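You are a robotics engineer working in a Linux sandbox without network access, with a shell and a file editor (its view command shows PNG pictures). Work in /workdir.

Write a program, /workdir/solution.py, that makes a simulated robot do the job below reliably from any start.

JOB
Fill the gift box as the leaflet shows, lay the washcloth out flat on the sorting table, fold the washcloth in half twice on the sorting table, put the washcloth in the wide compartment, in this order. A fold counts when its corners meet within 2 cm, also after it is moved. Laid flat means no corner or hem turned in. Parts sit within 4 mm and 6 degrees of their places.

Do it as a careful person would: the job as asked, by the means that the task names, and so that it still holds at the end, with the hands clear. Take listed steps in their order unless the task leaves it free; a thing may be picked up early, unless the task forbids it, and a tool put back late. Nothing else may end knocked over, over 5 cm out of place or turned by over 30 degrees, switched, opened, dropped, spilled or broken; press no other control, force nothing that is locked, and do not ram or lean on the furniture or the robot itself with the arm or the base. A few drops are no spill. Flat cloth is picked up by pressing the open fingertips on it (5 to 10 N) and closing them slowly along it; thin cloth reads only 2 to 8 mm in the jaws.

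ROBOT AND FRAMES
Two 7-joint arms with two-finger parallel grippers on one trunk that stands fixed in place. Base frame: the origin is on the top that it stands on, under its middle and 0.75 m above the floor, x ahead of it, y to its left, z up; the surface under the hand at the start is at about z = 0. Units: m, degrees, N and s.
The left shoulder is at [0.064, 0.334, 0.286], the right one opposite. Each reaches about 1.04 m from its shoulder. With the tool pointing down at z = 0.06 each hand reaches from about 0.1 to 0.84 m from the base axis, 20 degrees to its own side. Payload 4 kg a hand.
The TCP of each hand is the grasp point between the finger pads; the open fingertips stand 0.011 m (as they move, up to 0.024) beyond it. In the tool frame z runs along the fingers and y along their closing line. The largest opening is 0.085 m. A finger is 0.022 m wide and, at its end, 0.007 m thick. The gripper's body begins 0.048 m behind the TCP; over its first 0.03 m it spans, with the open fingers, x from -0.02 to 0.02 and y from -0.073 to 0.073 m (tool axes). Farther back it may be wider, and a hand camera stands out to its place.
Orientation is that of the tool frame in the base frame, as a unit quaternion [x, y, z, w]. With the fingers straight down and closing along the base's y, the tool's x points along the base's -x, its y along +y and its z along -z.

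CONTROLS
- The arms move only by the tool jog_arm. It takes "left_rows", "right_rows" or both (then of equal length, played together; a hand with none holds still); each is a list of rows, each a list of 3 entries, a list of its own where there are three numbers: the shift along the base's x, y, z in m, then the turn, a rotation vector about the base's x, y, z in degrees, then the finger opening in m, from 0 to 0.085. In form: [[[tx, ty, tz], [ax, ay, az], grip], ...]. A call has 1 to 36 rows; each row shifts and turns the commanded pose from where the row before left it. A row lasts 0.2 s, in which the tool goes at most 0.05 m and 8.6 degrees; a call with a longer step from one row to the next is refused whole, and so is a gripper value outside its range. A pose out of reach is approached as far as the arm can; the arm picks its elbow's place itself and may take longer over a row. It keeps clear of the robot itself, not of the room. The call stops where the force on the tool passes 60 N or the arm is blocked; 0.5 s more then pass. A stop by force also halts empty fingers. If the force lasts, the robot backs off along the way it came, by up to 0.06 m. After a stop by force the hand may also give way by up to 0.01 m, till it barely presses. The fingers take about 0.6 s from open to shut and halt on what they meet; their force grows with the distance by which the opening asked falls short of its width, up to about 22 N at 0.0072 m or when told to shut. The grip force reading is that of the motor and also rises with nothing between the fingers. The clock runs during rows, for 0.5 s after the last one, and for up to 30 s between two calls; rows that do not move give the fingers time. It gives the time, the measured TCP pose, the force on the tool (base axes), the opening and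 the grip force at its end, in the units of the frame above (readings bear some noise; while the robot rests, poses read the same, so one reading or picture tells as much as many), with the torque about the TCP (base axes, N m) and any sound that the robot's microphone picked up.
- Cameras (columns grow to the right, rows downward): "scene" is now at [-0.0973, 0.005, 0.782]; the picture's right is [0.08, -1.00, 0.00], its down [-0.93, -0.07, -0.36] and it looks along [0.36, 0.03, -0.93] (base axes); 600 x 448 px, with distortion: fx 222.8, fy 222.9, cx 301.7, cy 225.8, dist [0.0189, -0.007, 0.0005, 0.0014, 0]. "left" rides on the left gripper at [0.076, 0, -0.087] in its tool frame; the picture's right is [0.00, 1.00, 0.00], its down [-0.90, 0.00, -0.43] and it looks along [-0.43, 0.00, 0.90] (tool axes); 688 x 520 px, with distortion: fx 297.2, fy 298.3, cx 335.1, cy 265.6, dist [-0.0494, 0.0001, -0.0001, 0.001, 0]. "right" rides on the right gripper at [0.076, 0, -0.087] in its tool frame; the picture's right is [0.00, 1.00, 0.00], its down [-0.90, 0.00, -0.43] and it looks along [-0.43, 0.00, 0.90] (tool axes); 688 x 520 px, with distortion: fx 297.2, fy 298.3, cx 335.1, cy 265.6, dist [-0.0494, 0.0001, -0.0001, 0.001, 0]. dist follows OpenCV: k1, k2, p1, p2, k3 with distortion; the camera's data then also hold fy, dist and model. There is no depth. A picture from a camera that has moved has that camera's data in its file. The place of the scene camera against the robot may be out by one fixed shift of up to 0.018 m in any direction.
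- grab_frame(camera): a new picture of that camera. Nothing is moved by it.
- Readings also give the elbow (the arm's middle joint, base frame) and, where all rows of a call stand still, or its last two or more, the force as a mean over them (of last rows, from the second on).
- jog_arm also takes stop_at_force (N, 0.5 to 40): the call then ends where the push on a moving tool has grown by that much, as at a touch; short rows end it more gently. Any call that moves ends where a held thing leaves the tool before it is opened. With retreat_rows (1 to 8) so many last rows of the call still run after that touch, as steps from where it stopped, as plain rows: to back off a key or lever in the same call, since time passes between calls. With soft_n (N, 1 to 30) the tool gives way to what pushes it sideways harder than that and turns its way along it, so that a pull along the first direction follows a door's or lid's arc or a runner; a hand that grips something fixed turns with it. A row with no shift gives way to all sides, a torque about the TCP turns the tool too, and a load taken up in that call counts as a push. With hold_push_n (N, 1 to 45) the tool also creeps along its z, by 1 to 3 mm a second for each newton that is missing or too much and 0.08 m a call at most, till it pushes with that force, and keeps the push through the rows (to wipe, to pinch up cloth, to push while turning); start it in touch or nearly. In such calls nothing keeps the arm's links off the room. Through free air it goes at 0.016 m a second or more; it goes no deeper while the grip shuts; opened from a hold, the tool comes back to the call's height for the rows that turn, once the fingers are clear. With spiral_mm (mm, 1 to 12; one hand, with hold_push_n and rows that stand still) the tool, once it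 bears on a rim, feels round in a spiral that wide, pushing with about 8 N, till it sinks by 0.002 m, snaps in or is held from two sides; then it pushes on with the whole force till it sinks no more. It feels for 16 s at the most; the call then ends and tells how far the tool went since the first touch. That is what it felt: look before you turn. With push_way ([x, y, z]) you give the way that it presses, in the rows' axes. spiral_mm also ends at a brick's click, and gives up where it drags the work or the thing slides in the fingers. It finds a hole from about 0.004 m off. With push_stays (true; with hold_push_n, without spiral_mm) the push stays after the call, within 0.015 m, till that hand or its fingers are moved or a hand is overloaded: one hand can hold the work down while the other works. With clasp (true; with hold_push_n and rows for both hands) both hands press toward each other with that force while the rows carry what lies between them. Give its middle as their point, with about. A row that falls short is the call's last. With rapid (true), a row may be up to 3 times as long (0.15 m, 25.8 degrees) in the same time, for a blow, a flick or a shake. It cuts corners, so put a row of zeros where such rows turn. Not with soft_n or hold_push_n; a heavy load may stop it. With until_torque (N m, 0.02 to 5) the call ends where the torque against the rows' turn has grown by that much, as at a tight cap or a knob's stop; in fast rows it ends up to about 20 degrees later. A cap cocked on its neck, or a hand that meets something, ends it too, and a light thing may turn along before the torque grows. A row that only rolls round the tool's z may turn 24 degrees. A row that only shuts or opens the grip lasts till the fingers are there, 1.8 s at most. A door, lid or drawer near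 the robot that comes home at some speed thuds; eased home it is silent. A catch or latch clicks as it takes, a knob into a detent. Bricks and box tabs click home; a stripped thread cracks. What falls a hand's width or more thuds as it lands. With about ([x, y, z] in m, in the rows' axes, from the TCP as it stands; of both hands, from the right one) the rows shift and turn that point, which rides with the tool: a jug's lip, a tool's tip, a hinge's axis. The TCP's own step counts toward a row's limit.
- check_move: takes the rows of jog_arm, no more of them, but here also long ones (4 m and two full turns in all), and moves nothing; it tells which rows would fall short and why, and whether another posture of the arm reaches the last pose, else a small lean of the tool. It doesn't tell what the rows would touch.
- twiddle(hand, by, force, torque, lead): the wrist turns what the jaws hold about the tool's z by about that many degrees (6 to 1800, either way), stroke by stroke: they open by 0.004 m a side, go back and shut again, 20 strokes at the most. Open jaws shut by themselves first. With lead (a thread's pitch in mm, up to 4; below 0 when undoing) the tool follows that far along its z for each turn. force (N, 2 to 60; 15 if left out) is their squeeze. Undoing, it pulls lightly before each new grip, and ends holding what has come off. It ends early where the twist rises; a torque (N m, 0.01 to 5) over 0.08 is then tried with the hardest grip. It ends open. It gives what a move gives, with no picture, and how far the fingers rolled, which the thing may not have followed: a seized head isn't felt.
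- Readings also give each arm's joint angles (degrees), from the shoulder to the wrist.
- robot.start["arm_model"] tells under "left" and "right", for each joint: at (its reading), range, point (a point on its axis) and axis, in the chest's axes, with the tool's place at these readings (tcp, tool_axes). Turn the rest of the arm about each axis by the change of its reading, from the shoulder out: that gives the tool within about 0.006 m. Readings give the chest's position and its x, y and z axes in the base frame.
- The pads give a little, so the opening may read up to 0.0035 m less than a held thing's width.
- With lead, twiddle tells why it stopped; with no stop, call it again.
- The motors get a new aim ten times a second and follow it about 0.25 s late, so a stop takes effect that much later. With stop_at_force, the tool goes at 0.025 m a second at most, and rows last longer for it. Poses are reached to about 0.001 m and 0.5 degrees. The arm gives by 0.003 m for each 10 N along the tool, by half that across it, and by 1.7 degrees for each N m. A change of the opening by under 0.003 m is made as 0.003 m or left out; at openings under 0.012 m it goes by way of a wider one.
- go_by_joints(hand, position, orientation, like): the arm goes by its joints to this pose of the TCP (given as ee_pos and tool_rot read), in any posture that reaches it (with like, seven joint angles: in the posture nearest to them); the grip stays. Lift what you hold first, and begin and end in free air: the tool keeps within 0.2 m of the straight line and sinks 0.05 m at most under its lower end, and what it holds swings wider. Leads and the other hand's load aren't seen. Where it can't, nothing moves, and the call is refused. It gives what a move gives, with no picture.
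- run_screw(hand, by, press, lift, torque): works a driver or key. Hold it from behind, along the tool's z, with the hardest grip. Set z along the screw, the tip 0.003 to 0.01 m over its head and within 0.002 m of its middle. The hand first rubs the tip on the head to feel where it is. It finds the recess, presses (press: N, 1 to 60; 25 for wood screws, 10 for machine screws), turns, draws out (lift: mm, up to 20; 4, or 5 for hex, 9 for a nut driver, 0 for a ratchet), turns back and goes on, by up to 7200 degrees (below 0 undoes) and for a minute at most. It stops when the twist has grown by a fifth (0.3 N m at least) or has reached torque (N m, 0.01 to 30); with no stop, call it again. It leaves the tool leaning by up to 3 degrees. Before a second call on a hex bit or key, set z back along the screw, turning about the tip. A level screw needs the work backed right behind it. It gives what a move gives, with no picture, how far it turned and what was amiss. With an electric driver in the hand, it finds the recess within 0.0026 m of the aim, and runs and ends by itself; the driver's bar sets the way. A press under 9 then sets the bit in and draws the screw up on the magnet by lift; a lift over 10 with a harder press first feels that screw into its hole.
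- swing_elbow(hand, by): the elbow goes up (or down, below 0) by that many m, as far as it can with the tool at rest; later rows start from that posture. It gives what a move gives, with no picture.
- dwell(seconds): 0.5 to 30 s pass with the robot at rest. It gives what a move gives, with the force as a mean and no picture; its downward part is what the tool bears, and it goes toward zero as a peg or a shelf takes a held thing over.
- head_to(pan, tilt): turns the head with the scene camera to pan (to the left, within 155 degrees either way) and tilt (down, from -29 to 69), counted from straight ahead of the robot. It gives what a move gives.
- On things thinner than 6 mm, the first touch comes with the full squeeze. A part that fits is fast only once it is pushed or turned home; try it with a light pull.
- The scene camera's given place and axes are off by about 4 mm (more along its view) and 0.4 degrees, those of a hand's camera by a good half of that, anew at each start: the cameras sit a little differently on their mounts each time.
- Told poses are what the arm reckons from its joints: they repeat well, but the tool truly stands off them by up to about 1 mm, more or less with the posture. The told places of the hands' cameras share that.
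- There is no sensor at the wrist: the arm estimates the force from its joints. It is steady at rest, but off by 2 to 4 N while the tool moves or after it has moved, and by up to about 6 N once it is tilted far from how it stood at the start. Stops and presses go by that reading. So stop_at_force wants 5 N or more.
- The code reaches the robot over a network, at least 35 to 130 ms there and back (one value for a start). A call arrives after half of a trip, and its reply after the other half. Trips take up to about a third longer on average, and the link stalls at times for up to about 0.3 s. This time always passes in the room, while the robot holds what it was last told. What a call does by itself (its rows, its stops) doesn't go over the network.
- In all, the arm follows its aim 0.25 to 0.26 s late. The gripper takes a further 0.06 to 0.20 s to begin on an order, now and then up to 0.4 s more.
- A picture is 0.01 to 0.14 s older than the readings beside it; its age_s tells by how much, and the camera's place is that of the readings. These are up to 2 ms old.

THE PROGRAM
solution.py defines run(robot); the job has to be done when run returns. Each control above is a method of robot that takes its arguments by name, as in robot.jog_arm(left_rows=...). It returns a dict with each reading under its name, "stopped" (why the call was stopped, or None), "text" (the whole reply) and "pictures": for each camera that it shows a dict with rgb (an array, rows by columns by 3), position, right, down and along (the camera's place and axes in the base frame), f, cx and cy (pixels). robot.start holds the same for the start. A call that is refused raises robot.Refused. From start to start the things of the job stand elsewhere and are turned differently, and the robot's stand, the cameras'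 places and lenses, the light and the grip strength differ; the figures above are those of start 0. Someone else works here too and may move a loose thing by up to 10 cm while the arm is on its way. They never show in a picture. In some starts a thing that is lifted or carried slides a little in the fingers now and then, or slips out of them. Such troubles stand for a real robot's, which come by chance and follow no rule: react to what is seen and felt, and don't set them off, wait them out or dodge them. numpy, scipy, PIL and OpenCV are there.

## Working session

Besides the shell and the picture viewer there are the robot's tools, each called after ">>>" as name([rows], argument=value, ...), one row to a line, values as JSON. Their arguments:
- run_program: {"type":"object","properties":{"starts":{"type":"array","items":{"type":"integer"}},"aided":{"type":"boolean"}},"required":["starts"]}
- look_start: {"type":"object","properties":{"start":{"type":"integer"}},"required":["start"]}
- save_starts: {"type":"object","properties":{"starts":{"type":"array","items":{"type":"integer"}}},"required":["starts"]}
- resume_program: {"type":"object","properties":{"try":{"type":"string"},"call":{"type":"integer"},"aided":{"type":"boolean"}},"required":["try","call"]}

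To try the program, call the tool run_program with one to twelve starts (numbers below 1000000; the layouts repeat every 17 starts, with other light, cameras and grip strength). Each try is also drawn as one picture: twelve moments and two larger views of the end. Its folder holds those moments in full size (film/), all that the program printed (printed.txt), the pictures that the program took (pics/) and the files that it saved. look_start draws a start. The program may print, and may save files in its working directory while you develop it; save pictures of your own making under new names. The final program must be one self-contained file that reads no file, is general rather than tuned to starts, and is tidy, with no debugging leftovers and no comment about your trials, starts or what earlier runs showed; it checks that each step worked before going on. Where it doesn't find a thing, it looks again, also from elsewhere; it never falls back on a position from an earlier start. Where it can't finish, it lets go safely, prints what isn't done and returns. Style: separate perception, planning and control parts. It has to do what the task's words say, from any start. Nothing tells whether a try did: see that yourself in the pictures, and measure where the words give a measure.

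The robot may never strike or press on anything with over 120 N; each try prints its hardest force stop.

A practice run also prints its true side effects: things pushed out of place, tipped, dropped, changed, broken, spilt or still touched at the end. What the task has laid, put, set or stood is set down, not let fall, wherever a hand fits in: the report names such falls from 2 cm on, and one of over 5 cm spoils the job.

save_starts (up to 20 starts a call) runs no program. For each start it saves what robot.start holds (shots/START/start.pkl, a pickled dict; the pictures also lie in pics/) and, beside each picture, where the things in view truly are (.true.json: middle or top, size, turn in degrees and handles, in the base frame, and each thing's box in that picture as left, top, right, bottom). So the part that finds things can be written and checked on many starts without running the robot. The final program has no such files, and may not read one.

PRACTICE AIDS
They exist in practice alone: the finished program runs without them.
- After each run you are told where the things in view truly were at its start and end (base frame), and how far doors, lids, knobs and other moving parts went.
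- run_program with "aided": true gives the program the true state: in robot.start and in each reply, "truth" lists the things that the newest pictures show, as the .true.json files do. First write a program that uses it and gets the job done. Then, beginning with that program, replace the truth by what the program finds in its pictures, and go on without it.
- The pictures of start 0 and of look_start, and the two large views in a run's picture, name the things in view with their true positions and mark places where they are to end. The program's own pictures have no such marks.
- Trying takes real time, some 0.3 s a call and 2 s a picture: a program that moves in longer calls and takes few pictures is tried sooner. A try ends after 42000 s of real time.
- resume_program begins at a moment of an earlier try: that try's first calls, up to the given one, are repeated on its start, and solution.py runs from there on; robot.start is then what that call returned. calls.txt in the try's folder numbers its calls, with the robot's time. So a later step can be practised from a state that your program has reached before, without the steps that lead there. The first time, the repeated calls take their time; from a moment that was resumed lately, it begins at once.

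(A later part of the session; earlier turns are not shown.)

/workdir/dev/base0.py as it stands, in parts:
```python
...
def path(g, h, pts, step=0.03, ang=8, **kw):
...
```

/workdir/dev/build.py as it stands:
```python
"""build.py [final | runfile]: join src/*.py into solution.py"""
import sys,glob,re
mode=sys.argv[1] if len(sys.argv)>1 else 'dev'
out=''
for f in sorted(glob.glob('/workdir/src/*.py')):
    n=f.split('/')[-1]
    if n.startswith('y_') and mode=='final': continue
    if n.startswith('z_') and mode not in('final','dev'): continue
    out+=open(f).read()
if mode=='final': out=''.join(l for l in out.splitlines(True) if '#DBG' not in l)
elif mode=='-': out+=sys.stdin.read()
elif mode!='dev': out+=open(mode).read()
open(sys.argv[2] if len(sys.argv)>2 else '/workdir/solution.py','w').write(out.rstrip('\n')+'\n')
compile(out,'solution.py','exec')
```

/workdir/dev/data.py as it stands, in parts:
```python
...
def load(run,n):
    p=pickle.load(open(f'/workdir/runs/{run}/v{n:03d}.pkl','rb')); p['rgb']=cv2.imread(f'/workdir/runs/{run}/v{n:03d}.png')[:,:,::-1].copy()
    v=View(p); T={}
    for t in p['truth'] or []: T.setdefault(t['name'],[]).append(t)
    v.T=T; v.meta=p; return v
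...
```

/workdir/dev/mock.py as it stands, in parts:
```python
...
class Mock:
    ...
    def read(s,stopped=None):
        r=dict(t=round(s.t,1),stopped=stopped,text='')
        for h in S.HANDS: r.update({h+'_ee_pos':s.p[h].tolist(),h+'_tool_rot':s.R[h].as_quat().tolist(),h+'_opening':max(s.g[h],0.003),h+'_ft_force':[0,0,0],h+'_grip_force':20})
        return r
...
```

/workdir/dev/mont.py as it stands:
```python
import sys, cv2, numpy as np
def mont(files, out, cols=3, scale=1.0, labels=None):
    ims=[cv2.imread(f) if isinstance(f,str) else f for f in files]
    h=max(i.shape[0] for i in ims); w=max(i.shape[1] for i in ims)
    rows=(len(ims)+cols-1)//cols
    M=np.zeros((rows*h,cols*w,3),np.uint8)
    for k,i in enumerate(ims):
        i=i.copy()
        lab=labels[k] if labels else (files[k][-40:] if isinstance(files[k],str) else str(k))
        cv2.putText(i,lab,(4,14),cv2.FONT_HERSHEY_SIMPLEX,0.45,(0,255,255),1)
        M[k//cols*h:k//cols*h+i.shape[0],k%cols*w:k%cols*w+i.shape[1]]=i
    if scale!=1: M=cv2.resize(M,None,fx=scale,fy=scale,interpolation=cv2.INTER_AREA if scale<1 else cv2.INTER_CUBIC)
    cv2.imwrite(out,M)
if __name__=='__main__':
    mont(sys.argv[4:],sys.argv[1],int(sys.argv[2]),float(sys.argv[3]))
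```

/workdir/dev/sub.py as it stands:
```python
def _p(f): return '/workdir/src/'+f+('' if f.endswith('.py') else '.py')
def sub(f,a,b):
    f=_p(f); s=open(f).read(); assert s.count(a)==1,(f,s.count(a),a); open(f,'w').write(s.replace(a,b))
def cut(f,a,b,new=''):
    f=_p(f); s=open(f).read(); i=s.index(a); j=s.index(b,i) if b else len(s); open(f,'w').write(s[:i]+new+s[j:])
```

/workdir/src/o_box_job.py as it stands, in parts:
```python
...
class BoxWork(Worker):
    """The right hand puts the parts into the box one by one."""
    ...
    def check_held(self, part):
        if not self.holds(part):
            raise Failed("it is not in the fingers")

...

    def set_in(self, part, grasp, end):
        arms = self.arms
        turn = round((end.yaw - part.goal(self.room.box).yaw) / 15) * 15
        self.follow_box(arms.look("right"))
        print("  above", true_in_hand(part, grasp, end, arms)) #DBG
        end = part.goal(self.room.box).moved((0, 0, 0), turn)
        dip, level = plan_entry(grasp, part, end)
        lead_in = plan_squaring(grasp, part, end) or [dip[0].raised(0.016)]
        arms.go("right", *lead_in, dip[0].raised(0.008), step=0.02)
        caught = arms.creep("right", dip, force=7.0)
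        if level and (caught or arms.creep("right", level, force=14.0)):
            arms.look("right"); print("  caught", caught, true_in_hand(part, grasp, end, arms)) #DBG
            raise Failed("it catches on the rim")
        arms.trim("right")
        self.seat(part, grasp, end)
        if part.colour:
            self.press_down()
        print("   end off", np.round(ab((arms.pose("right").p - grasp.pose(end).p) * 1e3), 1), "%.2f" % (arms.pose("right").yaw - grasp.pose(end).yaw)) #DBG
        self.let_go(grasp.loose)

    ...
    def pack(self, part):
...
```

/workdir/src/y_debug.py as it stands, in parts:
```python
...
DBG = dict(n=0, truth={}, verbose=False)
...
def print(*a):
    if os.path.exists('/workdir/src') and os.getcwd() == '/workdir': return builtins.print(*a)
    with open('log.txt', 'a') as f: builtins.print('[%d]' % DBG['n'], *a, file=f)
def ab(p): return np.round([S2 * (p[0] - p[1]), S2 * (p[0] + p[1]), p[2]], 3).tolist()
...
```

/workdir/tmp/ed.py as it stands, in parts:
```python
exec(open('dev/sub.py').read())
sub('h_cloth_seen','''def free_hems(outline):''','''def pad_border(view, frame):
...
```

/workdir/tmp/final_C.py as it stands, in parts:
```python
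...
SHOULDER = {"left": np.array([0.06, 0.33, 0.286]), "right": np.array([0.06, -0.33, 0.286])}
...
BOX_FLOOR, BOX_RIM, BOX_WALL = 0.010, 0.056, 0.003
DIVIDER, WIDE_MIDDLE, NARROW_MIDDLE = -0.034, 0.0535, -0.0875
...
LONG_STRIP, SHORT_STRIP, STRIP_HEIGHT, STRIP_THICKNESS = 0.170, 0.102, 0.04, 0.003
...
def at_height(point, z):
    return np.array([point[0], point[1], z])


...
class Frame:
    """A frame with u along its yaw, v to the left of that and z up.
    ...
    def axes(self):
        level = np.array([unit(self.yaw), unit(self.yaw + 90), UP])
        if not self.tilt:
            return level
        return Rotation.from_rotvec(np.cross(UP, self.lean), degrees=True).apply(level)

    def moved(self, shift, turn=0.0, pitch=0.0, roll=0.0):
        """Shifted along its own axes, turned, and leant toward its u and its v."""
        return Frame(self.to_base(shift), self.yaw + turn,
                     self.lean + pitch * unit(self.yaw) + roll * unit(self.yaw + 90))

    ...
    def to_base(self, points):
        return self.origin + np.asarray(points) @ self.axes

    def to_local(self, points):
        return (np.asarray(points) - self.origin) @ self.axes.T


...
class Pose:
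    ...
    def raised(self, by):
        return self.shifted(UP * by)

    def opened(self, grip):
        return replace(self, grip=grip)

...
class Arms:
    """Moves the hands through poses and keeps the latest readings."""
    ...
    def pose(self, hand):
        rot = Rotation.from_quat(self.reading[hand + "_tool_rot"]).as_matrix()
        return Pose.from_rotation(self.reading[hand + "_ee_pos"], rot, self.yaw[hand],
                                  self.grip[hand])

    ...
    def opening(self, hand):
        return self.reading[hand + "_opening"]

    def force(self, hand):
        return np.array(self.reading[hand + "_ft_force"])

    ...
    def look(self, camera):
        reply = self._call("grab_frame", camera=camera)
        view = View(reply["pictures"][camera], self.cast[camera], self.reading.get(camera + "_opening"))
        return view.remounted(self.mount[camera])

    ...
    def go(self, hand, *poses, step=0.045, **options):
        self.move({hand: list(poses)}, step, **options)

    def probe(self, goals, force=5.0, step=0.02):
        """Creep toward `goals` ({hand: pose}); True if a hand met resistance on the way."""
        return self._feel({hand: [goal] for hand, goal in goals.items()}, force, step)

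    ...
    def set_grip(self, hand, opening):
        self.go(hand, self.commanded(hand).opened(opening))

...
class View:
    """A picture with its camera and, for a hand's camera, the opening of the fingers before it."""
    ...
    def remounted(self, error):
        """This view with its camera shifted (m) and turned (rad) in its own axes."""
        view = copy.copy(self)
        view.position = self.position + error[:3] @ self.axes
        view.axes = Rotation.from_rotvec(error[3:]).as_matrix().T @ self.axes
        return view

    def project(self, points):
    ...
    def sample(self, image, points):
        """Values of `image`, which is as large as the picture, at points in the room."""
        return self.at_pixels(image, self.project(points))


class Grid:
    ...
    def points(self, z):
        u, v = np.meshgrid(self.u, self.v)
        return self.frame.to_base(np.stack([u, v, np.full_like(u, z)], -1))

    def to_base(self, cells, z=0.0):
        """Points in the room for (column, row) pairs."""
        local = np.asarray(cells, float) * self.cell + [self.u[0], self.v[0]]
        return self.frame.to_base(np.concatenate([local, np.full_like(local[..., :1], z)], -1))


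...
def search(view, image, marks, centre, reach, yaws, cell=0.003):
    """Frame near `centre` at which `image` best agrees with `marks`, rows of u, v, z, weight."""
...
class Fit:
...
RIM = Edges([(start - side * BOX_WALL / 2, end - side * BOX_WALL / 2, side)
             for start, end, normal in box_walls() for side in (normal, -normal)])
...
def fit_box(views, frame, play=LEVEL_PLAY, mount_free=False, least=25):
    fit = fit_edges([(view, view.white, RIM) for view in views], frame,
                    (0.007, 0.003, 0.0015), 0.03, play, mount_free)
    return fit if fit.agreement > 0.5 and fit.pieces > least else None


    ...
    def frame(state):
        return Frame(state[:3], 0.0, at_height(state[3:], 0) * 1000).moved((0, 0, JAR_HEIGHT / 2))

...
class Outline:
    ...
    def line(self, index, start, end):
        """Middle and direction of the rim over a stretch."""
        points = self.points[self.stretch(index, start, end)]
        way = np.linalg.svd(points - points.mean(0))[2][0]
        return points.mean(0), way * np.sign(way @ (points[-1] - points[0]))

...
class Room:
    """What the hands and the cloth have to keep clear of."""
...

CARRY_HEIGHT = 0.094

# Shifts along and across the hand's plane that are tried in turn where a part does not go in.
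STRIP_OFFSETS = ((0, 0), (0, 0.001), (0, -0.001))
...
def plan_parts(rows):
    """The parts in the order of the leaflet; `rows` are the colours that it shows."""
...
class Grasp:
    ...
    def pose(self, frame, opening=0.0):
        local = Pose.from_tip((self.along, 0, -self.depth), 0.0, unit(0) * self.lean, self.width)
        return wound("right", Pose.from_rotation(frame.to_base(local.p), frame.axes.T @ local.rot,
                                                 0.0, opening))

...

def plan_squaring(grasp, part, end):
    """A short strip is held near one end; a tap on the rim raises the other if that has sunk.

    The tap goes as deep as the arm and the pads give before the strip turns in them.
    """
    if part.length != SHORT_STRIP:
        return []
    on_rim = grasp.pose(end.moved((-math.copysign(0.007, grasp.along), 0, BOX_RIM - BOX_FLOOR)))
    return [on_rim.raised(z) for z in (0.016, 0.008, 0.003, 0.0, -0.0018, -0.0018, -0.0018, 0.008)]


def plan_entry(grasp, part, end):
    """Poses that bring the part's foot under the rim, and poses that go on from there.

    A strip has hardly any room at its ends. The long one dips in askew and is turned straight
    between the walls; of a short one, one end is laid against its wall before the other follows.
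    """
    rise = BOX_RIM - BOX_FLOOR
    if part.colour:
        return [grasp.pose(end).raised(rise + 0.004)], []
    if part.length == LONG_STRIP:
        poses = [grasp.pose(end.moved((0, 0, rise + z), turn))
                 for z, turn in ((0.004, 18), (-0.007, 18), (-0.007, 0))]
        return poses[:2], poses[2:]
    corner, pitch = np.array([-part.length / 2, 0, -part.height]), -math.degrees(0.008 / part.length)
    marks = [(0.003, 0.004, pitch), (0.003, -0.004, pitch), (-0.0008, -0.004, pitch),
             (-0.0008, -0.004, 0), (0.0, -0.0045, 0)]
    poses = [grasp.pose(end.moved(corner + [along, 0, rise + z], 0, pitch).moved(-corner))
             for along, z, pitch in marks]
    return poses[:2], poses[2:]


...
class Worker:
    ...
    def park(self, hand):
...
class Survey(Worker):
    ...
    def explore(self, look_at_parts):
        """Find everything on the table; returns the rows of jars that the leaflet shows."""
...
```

```bash
cd /workdir && cut -c1-220 runs/153_start242/log.txt
```

```text
[0]    unwind right [-59.7, 22.6, 19.9, 69.1, -7.5, 89.5, -101.7]
[0]    -> [-63.3, 14.2, -0.2, 80.2, -0.1, 85.7, 18.0]
[5] box [0.478, -0.115, 0.0] -44.91403365469499 0.9975247524752475 [ 0.00012855  0.00015251  0.00118652  0.00253132 -0.00150133 -0.00101477]
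[9]   rough [0.3, -0.4, 0.0] y-0.1 t0/0.0@45 28
[10]   fine [0.3, 0.2, 0.0] y-0.1 t0/0.0@45 27
[10]   grasp long strip Grasp(along=0.0, depth=0.02246909588943928, lean=8, width=0.003, wide=0.013600000000000001) yaws 135 135 room 0.0120 0.0163
[10]   gripped 0.0029 [ 0.  -0.9  1.3]
[11]   box (array([ 0.1, -0.2,  0. ]), '-0.02', 67)
[11]   above [0.1, 0.3, 0.0] y-0.2 t0/0.1@-90 op 0.0029
[12]     creep False strip in box [ -0.  -87.7  69. ] 18.0 0 box [0.478, -0.115, 0.031] -45.0 tip [ -0.3 -87.4  66.3] F [1.344, -0.071, 0.6]
[13]     creep False strip in box [  0.7 -87.   69. ] 0.0 0 box [0.478, -0.115, 0.031] -45.0 tip [  0.1 -87.1  66. ] F [1.131, 0.99, -0.7]
[13]    trim [0. 0. 0.] 0.00 -> [-0.2  0.1 -0.1] -0.11
[14]     creep False strip in box [ -0.  -87.7  30. ] 0.0 0 box [0.478, -0.115, 0.031] -45.0 tip [  0.1 -87.8  27.2] F [0.212, 0.495, 6.3]
[14]   seat -0.0001 0 [0.5 0.2 6.3] False
[14]    end off [ 0.   0.6 -0.1] 0.03
[15]   box (array([0.2, 0.1, 0. ]), '0.12', 82)
[15]   placed [-0.2, 0.4, -0.0] y-0.2 t0/0.0@45 True (np.int64(20), np.float32(0.119427904))
[15] STRIPS DONE 75.3
```

```bash
cd /workdir && cat > tmp/r52.py <<'EOF'
def run(robot):
    arms = Arms(robot)
    def show(tag):
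        arms.look("right"); T = DBG["truth"]; s, b = T["long strip"][0], T["gift box"][0]
        B = Frame(at_height(b["centre"], 0), b["yaw"]); p = arms.pose("right")
        builtins.print(tag, "strip in box", np.round(B.to_local(s["centre"]) * 1e3, 1), s["yaw"] - b["yaw"], s["tilt"], s["foot_top_z"], "box", ab(b["centre"]), b["yaw"], "tip", np.round(B.to_local(p.tip) * 1e3, 1), "yaw %.2f" % p.yaw, ab(p.lean), "F", ab(arms.force("right")), "T", ab(arms.reading["right_ft_torque"]), arms.opening("right"), arms.reading["stopped"])
    if "right_ee_pos" in robot.start: show("start")
EOF
cat tmp/r52.py | python3 dev/build.py -
```

```text
(no output)
```

>>> resume_program(try="152_start242", call=36, aided=true)

```text
start 242: the program ran to its end; ended at 72 s after 1 calls; force stops 0; side effects: gift long is still touched; picture: runs/154_start242/film.png
truly, at the start (base frame, m): long strip middle [0.495, -0.481, 0.028], turned -45.0 degrees; short strip middle [0.424, -0.551, 0.028], turned -45.0 degrees; short strip middle [0.46, -0.516, 0.028], turned -45.0 degrees; pink jar middle [0.383, -0.597, 0.04], turned -7.0 degrees; yellow jar middle [0.382, -0.704, 0.04], turned -57.0 degrees; green jar middle [0.33, -0.544, 0.04], turned -32.0 degrees; purple jar middle [0.255, -0.609, 0.04], turned -39.0 degrees; orange jar middle [0.436, -0.65, 0.04], turned 18.0 degrees; blue jar middle [0.329, -0.651, 0.04], turned -82.0 degrees; washcloth middle [0.009, -0.158, 0.021], its own corners [[0.045, -0.189, 0.003], [-0.006, -0.085, 0.007], [-0.056, -0.184, 0.033], [0.035, -0.26, 0.003]], 28% lying open; sorting table top [0.292, -0.189, 0.0], turned -45.0 degrees; wide compartment top [0.295, -0.381, 0.01], turned -45.0 degrees; gift leaflet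 middle [0.394, -0.052, 0.133], turned -59.0 degrees; teal t-shirt middle [0.536, -0.788, 0.037], its own corners (two of the hem, then the upper outer ends) [[0.592, -0.845, 0.002], [0.532, -0.801, 0.001], [0.567, -0.688, 0.001], [0.515, -0.885, 0.001]], the middle of its top edge [0.486, -0.72, 0.005], 19% lying open; gift board middle [0.336, -0.498, 0.01], turned -45.0 degrees; gift box middle [0.257, -0.419, 0.031], turned -45.0 degrees
truly, at the end (base frame, m): long strip middle [0.193, -0.483, 0.059], turned -44.0 degrees; short strip middle [0.425, -0.551, 0.028], turned -45.0 degrees; short strip middle [0.46, -0.516, 0.028], turned -45.0 degrees; pink jar middle [0.383, -0.597, 0.04], turned -8.0 degrees; green jar middle [0.33, -0.544, 0.04], turned -33.0 degrees; purple jar middle [0.255, -0.609, 0.04], turned -39.0 degrees; orange jar middle [0.436, -0.65, 0.04], turned 17.0 degrees; washcloth middle [0.009, -0.158, 0.021], its own corners [[0.045, -0.189, 0.003], [-0.006, -0.085, 0.007], [-0.056, -0.184, 0.033], [0.035, -0.26, 0.003]], 28% lying open; sorting table top [0.292, -0.189, 0.0], turned -45.0 degrees; wide compartment top [0.297, -0.381, 0.01], turned -45.0 degrees; gift box middle [0.259, -0.419, 0.031], turned -45.0 degrees; gift board middle [0.337, -0.498, 0.01], turned -45.0 degrees; gift leaflet middle [0.394, -0.052, 0.133], turned -59.0 degrees
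truly, parts that move: right drawer of the table slides from 0 (shut) to 310 (open) mm: 0 at the start, 0 to 0 on the way, 0 at the end
start strip in box [ -1.4 -91.9  59. ] 1.0 5 [0.031, 0.086] box [0.479, -0.113, 0.031] -45.0 tip [ -2.3 -91.8  59. ] yaw 135.46 [-7.774, -0.147, 0.0] F [-2.404, -2.404, 3.0] T [-0.276, 0.007, 0.34] 0.0032 stopped in row 8 (right hand): the force on the tool changed by as much as was asked; the commanded pose now lies on the row's line, as far along as the tool got
```

>>> resume_program(try="152_start242", call=35, aided=true)

```text
start 242: the program ran to its end; ended at 70 s after 1 calls; force stops 0; side effects: gift long is still touched; picture: runs/155_start242/film.png
truly, at the start (base frame, m): long strip middle [0.495, -0.481, 0.028], turned -45.0 degrees; short strip middle [0.424, -0.551, 0.028], turned -45.0 degrees; short strip middle [0.46, -0.516, 0.028], turned -45.0 degrees; pink jar middle [0.383, -0.597, 0.04], turned -7.0 degrees; yellow jar middle [0.382, -0.704, 0.04], turned -57.0 degrees; green jar middle [0.33, -0.544, 0.04], turned -32.0 degrees; purple jar middle [0.255, -0.609, 0.04], turned -39.0 degrees; orange jar middle [0.436, -0.65, 0.04], turned 18.0 degrees; blue jar middle [0.329, -0.651, 0.04], turned -82.0 degrees; washcloth middle [0.009, -0.158, 0.021], its own corners [[0.045, -0.189, 0.003], [-0.006, -0.085, 0.007], [-0.056, -0.184, 0.033], [0.035, -0.26, 0.003]], 28% lying open; sorting table top [0.292, -0.189, 0.0], turned -45.0 degrees; wide compartment top [0.295, -0.381, 0.01], turned -45.0 degrees; gift leaflet middle [0.394, -0.052, 0.133], turned -59.0 degrees; teal t-shirt middle [0.536, -0.788, 0.037], its own corners (two of the hem, then the upper outer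 ends) [[0.592, -0.845, 0.002], [0.532, -0.801, 0.001], [0.567, -0.688, 0.001], [0.515, -0.885, 0.001]], the middle of its top edge [0.486, -0.72, 0.005], 19% lying open; gift board middle [0.336, -0.498, 0.01], turned -45.0 degrees; gift box middle [0.257, -0.419, 0.031], turned -45.0 degrees
truly, at the end (base frame, m): long strip middle [0.193, -0.483, 0.066], turned -44.0 degrees; short strip middle [0.425, -0.551, 0.028], turned -45.0 degrees; short strip middle [0.46, -0.516, 0.028], turned -45.0 degrees; pink jar middle [0.383, -0.597, 0.04], turned -8.0 degrees; green jar middle [0.33, -0.544, 0.04], turned -33.0 degrees; purple jar middle [0.255, -0.609, 0.04], turned -39.0 degrees; orange jar middle [0.436, -0.65, 0.04], turned 17.0 degrees; washcloth middle [0.009, -0.158, 0.021], its own corners [[0.045, -0.189, 0.003], [-0.006, -0.085, 0.007], [-0.056, -0.184, 0.033], [0.035, -0.26, 0.003]], 28% lying open; sorting table top [0.292, -0.189, 0.0], turned -45.0 degrees; wide compartment top [0.297, -0.381, 0.01], turned -46.0 degrees; gift box middle [0.259, -0.418, 0.031], turned -46.0 degrees; gift board middle [0.336, -0.498, 0.01], turned -45.0 degrees; gift leaflet middle [0.394, -0.052, 0.133], turned -59.0 degrees
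truly, parts that move: right drawer of the table slides from 0 (shut) to 310 (open) mm: 0 at the start, 0 to 0 on the way, 0 at the end
start strip in box [  0.9 -92.6  66. ] 2.0 1 [0.045, 0.086] box [0.479, -0.112, 0.031] -46.0 tip [  0.7 -92.3  66.4] yaw 135.35 [-8.131, -0.167, 0.0] F [-0.071, -2.758, 0.5] T [-0.346, 0.233, 0.21] 0.0032 None
```

```bash
cd /workdir && python3 - <<'EOF'
import glob,re,os
n=0
for d in sorted(glob.glob('runs/*')):
    txt=''
    for f in ('log.txt','printed.txt'):
        if os.path.exists(d+'/'+f): txt+=open(d+'/'+f).read()
    if re.search(r'long strip t|Done: the box|Not done',txt) and d>'runs/113':
        n+=1
        ev=[e for e in re.findall(r'The (\w+ strip) needs another try: (.*)',txt) if 'go in' in e[1] or 'catches' in e[1] or 'stand' in e[1]]
        m=re.search(r'long strip t.*?short strip t',txt,re.S)
        seats=re.findall(r'seat (\S+) (\d) \[(.*?)\] (\w+)',m.group(0)) if m else []
        if ev or len(seats)>1: print(d[5:],[(a[0],b[3:14]) for a,b in ev],[(s[0],s[1]) for s in seats][:8])
print(n)
EOF
```

```text
113_start152 [('s', 'catches on ')] []
113_start156 [('l', 'does not go'), ('l', 'catches on ')] []
113_start158 [('s', 'catches on ')] []
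113_start163 [('s', 'catches on ')] []
118_start170 [('s', 'does not go'), ('s', 'catches on '), ('s', 'catches on ')] []
125_start182 [('s', 'does not go')] []
136_start190 [('s', 'does not go'), ('s', 'catches on '), ('s', 'catches on ')] []
147_start221 [('s', 'does not go')] []
147_start222 [('s', 'does not go')] []
148_start233 [('s', 'does not go')] []
152_start242 [('l', 'does not go'), ('l', 'does not go'), ('l', 'does not go'), ('s', 'catches on '), ('s', 'does not go'), ('s', 'does not go')] []
106
```

>>> resume_program(try="152_start242", call=33, aided=true)

```text
start 242: the program ran to its end; ended at 68 s after 1 calls; force stops 0; side effects: gift long is still touched; picture: runs/156_start242/film.png
truly, at the start (base frame, m): long strip middle [0.495, -0.481, 0.028], turned -45.0 degrees; short strip middle [0.424, -0.551, 0.028], turned -45.0 degrees; short strip middle [0.46, -0.516, 0.028], turned -45.0 degrees; pink jar middle [0.383, -0.597, 0.04], turned -7.0 degrees; yellow jar middle [0.382, -0.704, 0.04], turned -57.0 degrees; green jar middle [0.33, -0.544, 0.04], turned -32.0 degrees; purple jar middle [0.255, -0.609, 0.04], turned -39.0 degrees; orange jar middle [0.436, -0.65, 0.04], turned 18.0 degrees; blue jar middle [0.329, -0.651, 0.04], turned -82.0 degrees; washcloth middle [0.009, -0.158, 0.021], its own corners [[0.045, -0.189, 0.003], [-0.006, -0.085, 0.007], [-0.056, -0.184, 0.033], [0.035, -0.26, 0.003]], 28% lying open; sorting table top [0.292, -0.189, 0.0], turned -45.0 degrees; wide compartment top [0.295, -0.381, 0.01], turned -45.0 degrees; gift leaflet middle [0.394, -0.052, 0.133], turned -59.0 degrees; teal t-shirt middle [0.536, -0.788, 0.037], its own corners (two of the hem, then the upper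 outer ends) [[0.592, -0.845, 0.002], [0.532, -0.801, 0.001], [0.567, -0.688, 0.001], [0.515, -0.885, 0.001]], the middle of its top edge [0.486, -0.72, 0.005], 19% lying open; gift board middle [0.336, -0.498, 0.01], turned -45.0 degrees; gift box middle [0.257, -0.419, 0.031], turned -45.0 degrees
truly, at the end (base frame, m): long strip middle [0.194, -0.482, 0.066], turned -27.0 degrees; short strip middle [0.424, -0.551, 0.028], turned -45.0 degrees; short strip middle [0.46, -0.516, 0.028], turned -45.0 degrees; pink jar middle [0.383, -0.597, 0.04], turned -7.0 degrees; green jar middle [0.33, -0.544, 0.04], turned -32.0 degrees; purple jar middle [0.255, -0.609, 0.04], turned -39.0 degrees; orange jar middle [0.436, -0.65, 0.04], turned 18.0 degrees; washcloth middle [0.009, -0.158, 0.021], its own corners [[0.045, -0.189, 0.003], [-0.006, -0.085, 0.007], [-0.056, -0.184, 0.033], [0.035, -0.26, 0.003]], 28% lying open; sorting table top [0.292, -0.189, 0.0], turned -45.0 degrees; wide compartment top [0.295, -0.381, 0.01], turned -45.0 degrees; gift box middle [0.257, -0.419, 0.031], turned -45.0 degrees; gift board middle [0.336, -0.498, 0.01], turned -45.0 degrees; gift leaflet middle [0.394, -0.052, 0.133], turned -59.0 degrees
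truly, parts that move: right drawer of the table slides from 0 (shut) to 310 (open) mm: 0 at the start, 0 to 0 on the way, 0 at the end
start strip in box [ -0.  -89.1  66. ] 18.0 1 [0.045, 0.086] box [0.478, -0.115, 0.031] -45.0 tip [ -0.1 -89.3  66.2] yaw 152.87 [-7.631, -2.246, 0.0] F [0.495, -0.495, 1.7] T [0.021, 0.035, -0.19] 0.0029 None
```

>>> resume_program(try="152_start242", call=61, aided=true)

```text
start 242: the program ran to its end; ended at 111 s after 1 calls; force stops 0; side effects: gift long is still touched; picture: runs/157_start242/film.png
truly, at the start (base frame, m): long strip middle [0.495, -0.481, 0.028], turned -45.0 degrees; short strip middle [0.424, -0.551, 0.028], turned -45.0 degrees; short strip middle [0.46, -0.516, 0.028], turned -45.0 degrees; pink jar middle [0.383, -0.597, 0.04], turned -7.0 degrees; yellow jar middle [0.382, -0.704, 0.04], turned -57.0 degrees; green jar middle [0.33, -0.544, 0.04], turned -32.0 degrees; purple jar middle [0.255, -0.609, 0.04], turned -39.0 degrees; orange jar middle [0.436, -0.65, 0.04], turned 18.0 degrees; blue jar middle [0.329, -0.651, 0.04], turned -82.0 degrees; washcloth middle [0.009, -0.158, 0.021], its own corners [[0.045, -0.189, 0.003], [-0.006, -0.085, 0.007], [-0.056, -0.184, 0.033], [0.035, -0.26, 0.003]], 28% lying open; sorting table top [0.292, -0.189, 0.0], turned -45.0 degrees; wide compartment top [0.295, -0.381, 0.01], turned -45.0 degrees; gift leaflet middle [0.394, -0.052, 0.133], turned -59.0 degrees; teal t-shirt middle [0.536, -0.788, 0.037], its own corners (two of the hem, then the upper outer ends) [[0.592, -0.845, 0.002], [0.532, -0.801, 0.001], [0.567, -0.688, 0.001], [0.515, -0.885, 0.001]], the middle of its top edge [0.486, -0.72, 0.005], 19%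 lying open; gift board middle [0.336, -0.498, 0.01], turned -45.0 degrees; gift box middle [0.257, -0.419, 0.031], turned -45.0 degrees
truly, at the end (base frame, m): long strip middle [0.199, -0.482, 0.069], turned -29.0 degrees; short strip middle [0.427, -0.551, 0.028], turned -46.0 degrees; short strip middle [0.463, -0.517, 0.028], turned -46.0 degrees; pink jar middle [0.385, -0.597, 0.04], turned -8.0 degrees; green jar middle [0.332, -0.543, 0.04], turned -33.0 degrees; purple jar middle [0.257, -0.607, 0.04], turned -40.0 degrees; orange jar middle [0.437, -0.651, 0.04], turned 17.0 degrees; washcloth middle [0.009, -0.158, 0.021], its own corners [[0.045, -0.189, 0.003], [-0.006, -0.085, 0.007], [-0.056, -0.184, 0.033], [0.035, -0.26, 0.003]], 28% lying open; sorting table top [0.292, -0.189, 0.0], turned -45.0 degrees; wide compartment top [0.304, -0.384, 0.014], turned -46.0 degrees; gift box middle [0.265, -0.42, 0.035], turned -46.0 degrees; gift board middle [0.339, -0.497, 0.01], turned -46.0 degrees; gift leaflet middle [0.394, -0.052, 0.133], turned -59.0 degrees
start strip in box [ -1.2 -90.5  69. ] 17.0 0 [0.049, 0.09] box [0.484, -0.11, 0.035] -46.0 tip [ -0.8 -89.9  66.7] yaw 151.09 [-8.159, -2.418, 0.0] F [0.141, -0.141, 2.0] T [-0.12, -0.021, -0.13] 0.0029 None
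```

```bash
cd /workdir && sed -n 1,25p tmp/ver2.py | cut -c1-200; ls runs/152_start242/pics/*.png | head -16 | xargs -n1 basename | tr '\n' ' '; head -24 runs/152_start242/calls.txt | tr '\n' ';'; cat runs/152_start242/pics/040_right.json
```

```text
exec(open('/workdir/dev/data.py').read())
import json
run=sys.argv[1]
def pic(f):
    p=json.load(open(f[:-4]+'.json')); p['rgb']=cv2.imread(f)[:,:,::-1].copy(); return p
boxes=[]
for d in sorted(glob.glob('runs/%s_*'%run)):
    fs=sorted(glob.glob(d+'/pics/*.png'),key=lambda f:int(os.path.basename(f).split('_')[0]))
    k=next(i for i in range(20,len(fs)) if 'left' in fs[i]); V=[View(pic(f)) for f in fs[k-2:k]]
    box=Frame(np.array([0.328,-0.419,0]),-45)
    fit=fit_box(V,box,mount_free=True); V=[v.remounted(fit.mount) for v in V]; box=fit.frame
    g=Grid(box,(-0.11,0.11),(-0.16,-0.015),0.00066); v=V[1]; im=v.sample(v.rgb,g.points(0.06))[::-1,:,::-1]
    im=cv2.convertScaleAbs(im,alpha=140/np.median(im.max(2))); cv2.putText(im,d[-3:],(5,18),0,0.6,(0,0,255),2); boxes.append(im)
    out=[]
    for part in plan_parts([['pink','yellow','green'],['purple','orange','blue']])[1:]:
        goal=part.goal(box)
        if part.colour:
            lid=standing_lid(V,part.colour,goal); out.append(lid and round(1e3*span(lid.origin,goal.origin),1))
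        else: out.append('%d deg'%strip_swing(V,goal))
    builtins.print(d[-3:],out)
def grid(ims,n):
    ims=ims+[np.zeros_like(ims[0])]*(-len(ims)%n); return np.vstack([np.hstack(ims[i:i+n]) for i in range(0,len(ims),n)])
cv2.imwrite('tmp/b.png',grid(boxes,4))
000_left.png 000_right.png 000_scene.png 006_left.png 010_right.png 012_right.png 015_right.png 017_right.png 020_right.png 022_left.png 025_left.png 029_right.png 031_right.png 040_right.png 064_right.png 067_right.png 1 1.2 s jog_arm;2 8.0 s go_by_joints;3 14.4 s jog_arm;4 14.5 s grab_frame;5 17.3 s jog_arm;6 21.0 s jog_arm;7 21.1 s grab_frame;8 23.4 s jog_arm;9 23.4 s grab_frame;10 27.2 s jog_arm;11 27.3 s grab_frame;12 30.3 s jog_arm;13 30.3 s grab_frame;14 35.7 s jog_arm;15 35.8 s grab_frame;16 39.8 s jog_arm;17 39.9 s grab_frame;18 43.3 s jog_arm;19 43.4 s grab_frame;20 46.0 s jog_arm;21 51.2 s jog_arm;22 51.2 s grab_frame;23 53.2 s jog_arm;24 53.2 s grab_frame;{"position": [0.258, -0.5466, 0.2109], "right": [-0.7096, -0.7046, -0.0029], "down": [-0.5873, 0.5891, 0.555], "along": [-0.3894, 0.3955, -0.8318], "f": 297.2, "cx": 335.1, "cy": 265.6, "fy": 298.3, "dist": [-0.0494, 0.0001, -0.0001, 0.001, 0], "model": "radial", "age_s": 0.018}
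```

```bash
cd /workdir && cat > tmp/c242.py <<'EOF'
exec(open('/workdir/dev/data.py').read())
import json
def pic(f):
    p=json.load(open(f[:-4]+'.json')); p['rgb']=cv2.imread(f)[:,:,::-1].copy(); return p
d='runs/152_start242/pics/'
V=[View(pic(d+'%03d_right.png'%k)) for k in (10,12,15,17)]
box=Frame(np.array([0.257,-0.419,0]),-45)
fit=fit_box(V,box,mount_free=True); print(np.round(box.to_local(fit.frame.origin)*1e3,2),fit.frame.yaw,fit.mount)
p=pic(d+'040_right.png'); v=View(p,opening=0.003).remounted(fit.mount)
f=fit_box([v],fit.frame,least=18); print(np.round(box.to_local(f.frame.origin)*1e3,2),f.frame.yaw,f.pieces,f.agreement)
im=v.rgb[:,:,::-1].copy()
for q in v.project(f.frame.to_base(RIM.points[:,4])): cv2.circle(im,tuple(q.astype(int).tolist()),1,(0,0,255),-1)
cv2.imwrite('tmp/a.png',np.hstack([im,cv2.imread('runs/153_start242/v011.png')]))
print(pickle.load(open('runs/153_start242/v011.pkl','rb'))['position'],p['position'])
EOF
python3 tmp/c242.py
```

```text
[-0.  -0.7  0. ] -44.98819587548428 [ 0. -0.  0.  0. -0.  0.]
[ 0.1 -0.8  0. ] -45.004080948588765 66 0.9295774647887324
[ 0.3 -0.5  0.2] [0.258, -0.5466, 0.2109]
```

View /workdir/tmp/a.png

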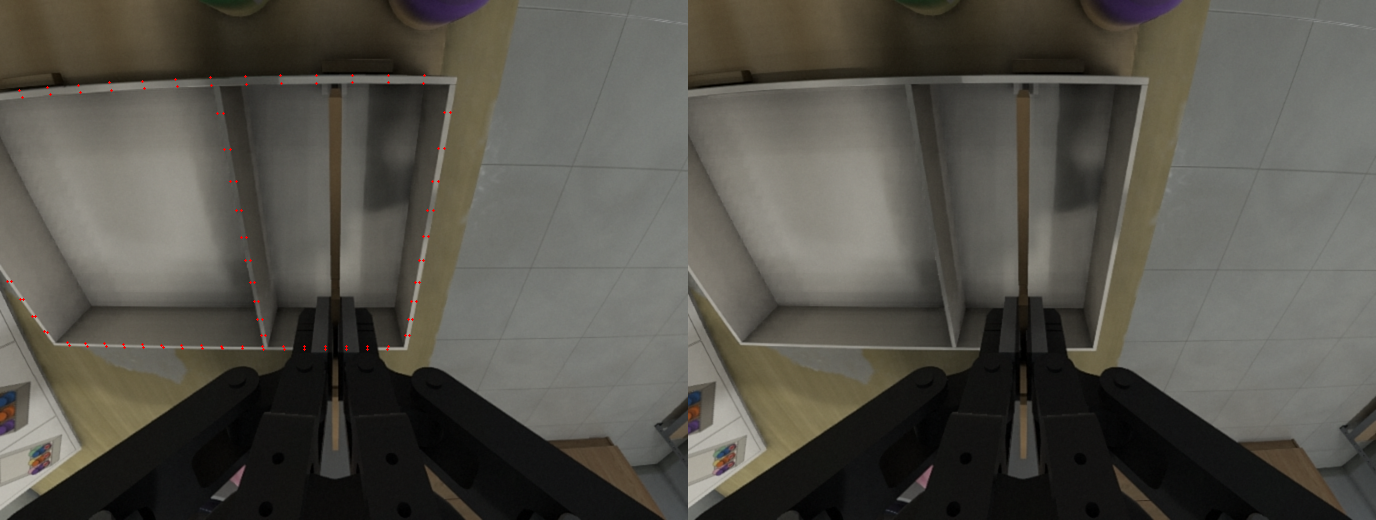

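```bash
cd /workdir && cat > tmp/c242b.py <<'EOF'
exec(open('/workdir/dev/data.py').read())
import json
def pic(f):
    p=json.load(open(f[:-4]+'.json')); p['rgb']=cv2.imread(f)[:,:,::-1].copy(); return p
d='runs/152_start242/pics/'
V=[View(pic(d+'%03d_right.png'%k)) for k in (10,12,15,17)]
box=Frame(np.array([0.257,-0.419,0]),-45)
fit=fit_box(V,box,mount_free=True); box=fit.frame
out=[]
for v in V[1:]:
    v=v.remounted(fit.mount)
    row=[]
    for s in (-1,1):
        vv,z=np.meshgrid(np.arange(-0.025,0.025,0.0002),np.arange(0.06,0.005,-0.0002))
        pts=box.to_base(np.stack([np.full_like(vv,s*0.085),vv+NARROW_MIDDLE,z],-1))
        im=cv2.convertScaleAbs(v.sample(v.rgb,pts)[:,:,::-1],alpha=1.7)
        for zz in (0.05,0.04,0.03,0.02,0.01): cv2.line(im,(0,int((0.06-zz)/0.0002)),(12,int((0.06-zz)/0.0002)),(0,0,255),1)
        row.append(im)
    out.append(np.vstack(row))
cv2.imwrite('tmp/a.png',np.hstack(out))
EOF
python3 tmp/c242b.py
```

```text
(no output)
```

View /workdir/tmp/a.png

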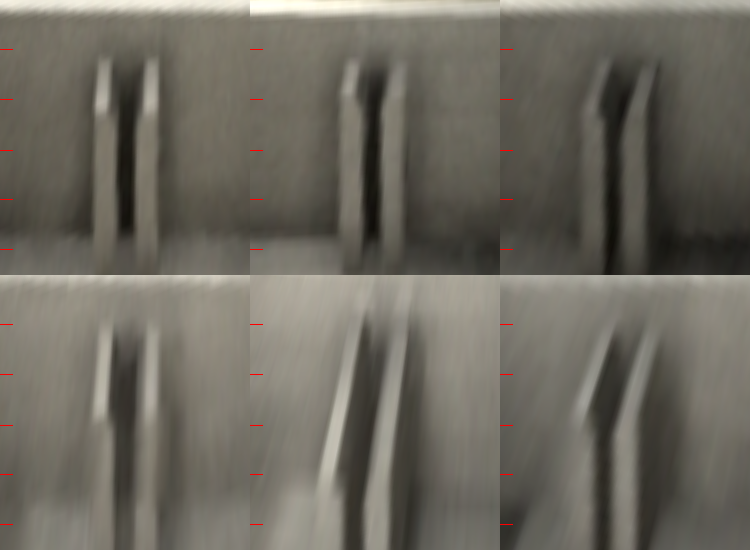

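```bash
cd /workdir && python3 - <<'EOF'
import glob,re,os,numpy as np,collections
rows=collections.defaultdict(list)
for d in sorted(glob.glob('runs/*')):
    if d<'runs/090' or d>'runs/150' or not os.path.exists(d+'/log.txt'): continue
    name=None
    for l in open(d+'/log.txt'):
        m=re.search(r'grasp (\w+ \w+) Grasp',l)
        if m: name=m.group(1) if 'strip' in m.group(1) else 'jar'
        m=re.search(r'above \[(.*?)\] y(\S+) t(\d+)/',l)
        if m and name: rows[name].append((d[5:],eval(m.group(1)),int(m.group(3))))
for n,r in rows.items():
    print(n,len(r),'dz',sorted(collections.Counter(round(x[1][2]) for x in r).items()),'tilt',sorted(collections.Counter(x[2] for x in r).items()))
    if n!='jar': print([x for x in r if abs(x[1][2])>1.5 or x[2]>1])
r=np.array([x[1] for x in rows['long strip']]); print(r.mean(0),r.std(0),np.abs(r).max(0))
EOF
```

```text
long strip 80 dz [(-232, 1), (-94, 1), (-1, 9), (0, 63), (1, 6)] tilt [(0, 77), (1, 1), (8, 1), (77, 1)]
[('096_start146', (174.3, 198.6, -93.8), 77), ('113_start156', (121.8, 2.6, -231.5), 8)]
short strip 147 dz [(-3, 3), (-2, 3), (-1, 13), (0, 108), (1, 20)] tilt [(0, 129), (1, 8), (2, 2), (3, 2), (4, 6)]
[('096_start150', (-0.3, 0.1, -1.0), 3), ('113_start152', (-0.8, 0.9, -2.6), 4), ('113_start163', (0.1, 0.5, -2.3), 3), ('118_start170', (-0.7, 0.2, -2.9), 4), ('118_start170', (0.1, 0.2, -0.3), 4), ('118_start170', (-0.2, -0.4, -0.9), 4), ('125_start170', (-0.4, 0.1, -1.7), 2), ('136_start190', (1.1, -0.7, -2.5), 4), ('136_start190', (0.5, 1.2, -1.1), 2), ('146_start190', (0.8, -0.7, -3.0), 4)]
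jar 421 dz [(-206, 1), (-6, 1), (-5, 1), (-4, 1), (-2, 6), (-1, 71), (0, 250), (1, 78), (2, 12)] tilt [(0, 373), (1, 26), (2, 8), (3, 8), (4, 4), (6, 1), (79, 1)]
[ 3.9575  2.5625 -4.1175] [23.45466785 22.06134841 27.62447635] [174.3 198.6 231.5]
```

```bash
cd /workdir && python3 - <<'EOF'
exec(open('dev/sub.py').read())
sub('k_box_plan','''def plan_squaring(grasp, part, end):''','''def plan_rest(grasp, end):
    """The pose in which the long strip lies across a corner of the narrow compartment's rim."""
    away = math.copysign(1, end.axes[0] @ (end.origin - SHOULDER["right"]))
    return grasp.pose(end.moved((away * 0.013, -away * 0.035, BOX_RIM - BOX_FLOOR), ASKEW))


def plan_squaring(grasp, part, end):''')
sub('k_box_plan','''CARRY_HEIGHT = 0.094
''','''CARRY_HEIGHT = 0.094
ASKEW = 18
''')
sub('k_box_plan','''((0.004, 18), (-0.007, 18), (-0.007, 0))''','''((0.004, ASKEW), (-0.0045, ASKEW), (-0.0045, 0))''')
sub('k_box_plan','''The long one dips in askew and is turned straight
    between the walls; of a short one, one end is laid against its wall before the other follows.''','''The long one dips in askew and is turned straight
    above its guides; of a short one, one end is laid against its wall before the other follows.''')
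sub('o_box_job','''    def set_in(self, part, grasp, end):
        arms = self.arms
''','''    def grip_afresh(self, part, rest):
        """Rest a strip on the rim and loosen the fingers: that undoes any slide or tilt in them."""
        arms, loose = self.arms, part.width + 0.002
        arms.go("right", rest.raised(0.024), rest.raised(0.012), step=0.02)
        arms.probe({"right": rest}, force=7.0, step=0.003)
        arms.set_grip("right", loose)
        arms.go("right", rest.opened(loose))
        arms.set_grip("right", 0.0)
        self.check_held(part)
        arms.go("right", rest.raised(0.012))

    def set_in(self, part, grasp, end):
        arms = self.arms
''')
sub('o_box_job','''        dip, level = plan_entry(grasp, part, end)
''','''        if part.length == LONG_STRIP:
            self.grip_afresh(part, plan_rest(grasp, end))
        dip, level = plan_entry(grasp, part, end)
''')
EOF
cat > tmp/r51.py <<'EOF'
def run(robot):
    arms, room = Arms(robot), Room()
    survey, box = Survey(arms, room), BoxWork(arms, room)
    plain, take = arms.creep, box.take
    rng = np.random.default_rng()
    def show(tag):
        arms.look("right"); T = DBG["truth"]; s, b = T["long strip"][0], T["gift box"][0]
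        B = Frame(at_height(b["centre"], 0), b["yaw"])
        print("   @", tag, np.round(B.to_local(s["centre"]) * 1e3, 1), s["yaw"] - b["yaw"], s["tilt"], "box", ab(b["centre"]), "tip", np.round(B.to_local(arms.pose("right").tip) * 1e3, 1), "Fz", arms.force("right")[2])
    def creep(*a, **k):
        r = plain(*a, **k); show(r); return r
    def bad_take(part, grasp, start):
        dz, pitch = rng.uniform(0, 0.006), rng.uniform(-4, 4); print("   @ slide %.4f %.1f" % (dz, pitch))
        return take(part, grasp, start.moved((0, 0, -0.01)).moved((0, 0, 0), 0, pitch).moved((0, 0, 0.01 + dz)))
    arms.creep, box.take = creep, bad_take
    try:
        parts = plan_parts(survey.explore(box.look_around))
        box.park("left")
        box.pack(parts[0])
        print("STRIPS DONE", arms.reading["t"])
    except Exception as trouble:
        import traceback; print(traceback.format_exc()[-300:])
    arms.go("right", arms.pose("right").raised(0.02))
EOF
cat tmp/r51.py | python3 dev/build.py -
```

```text
(no output)
```

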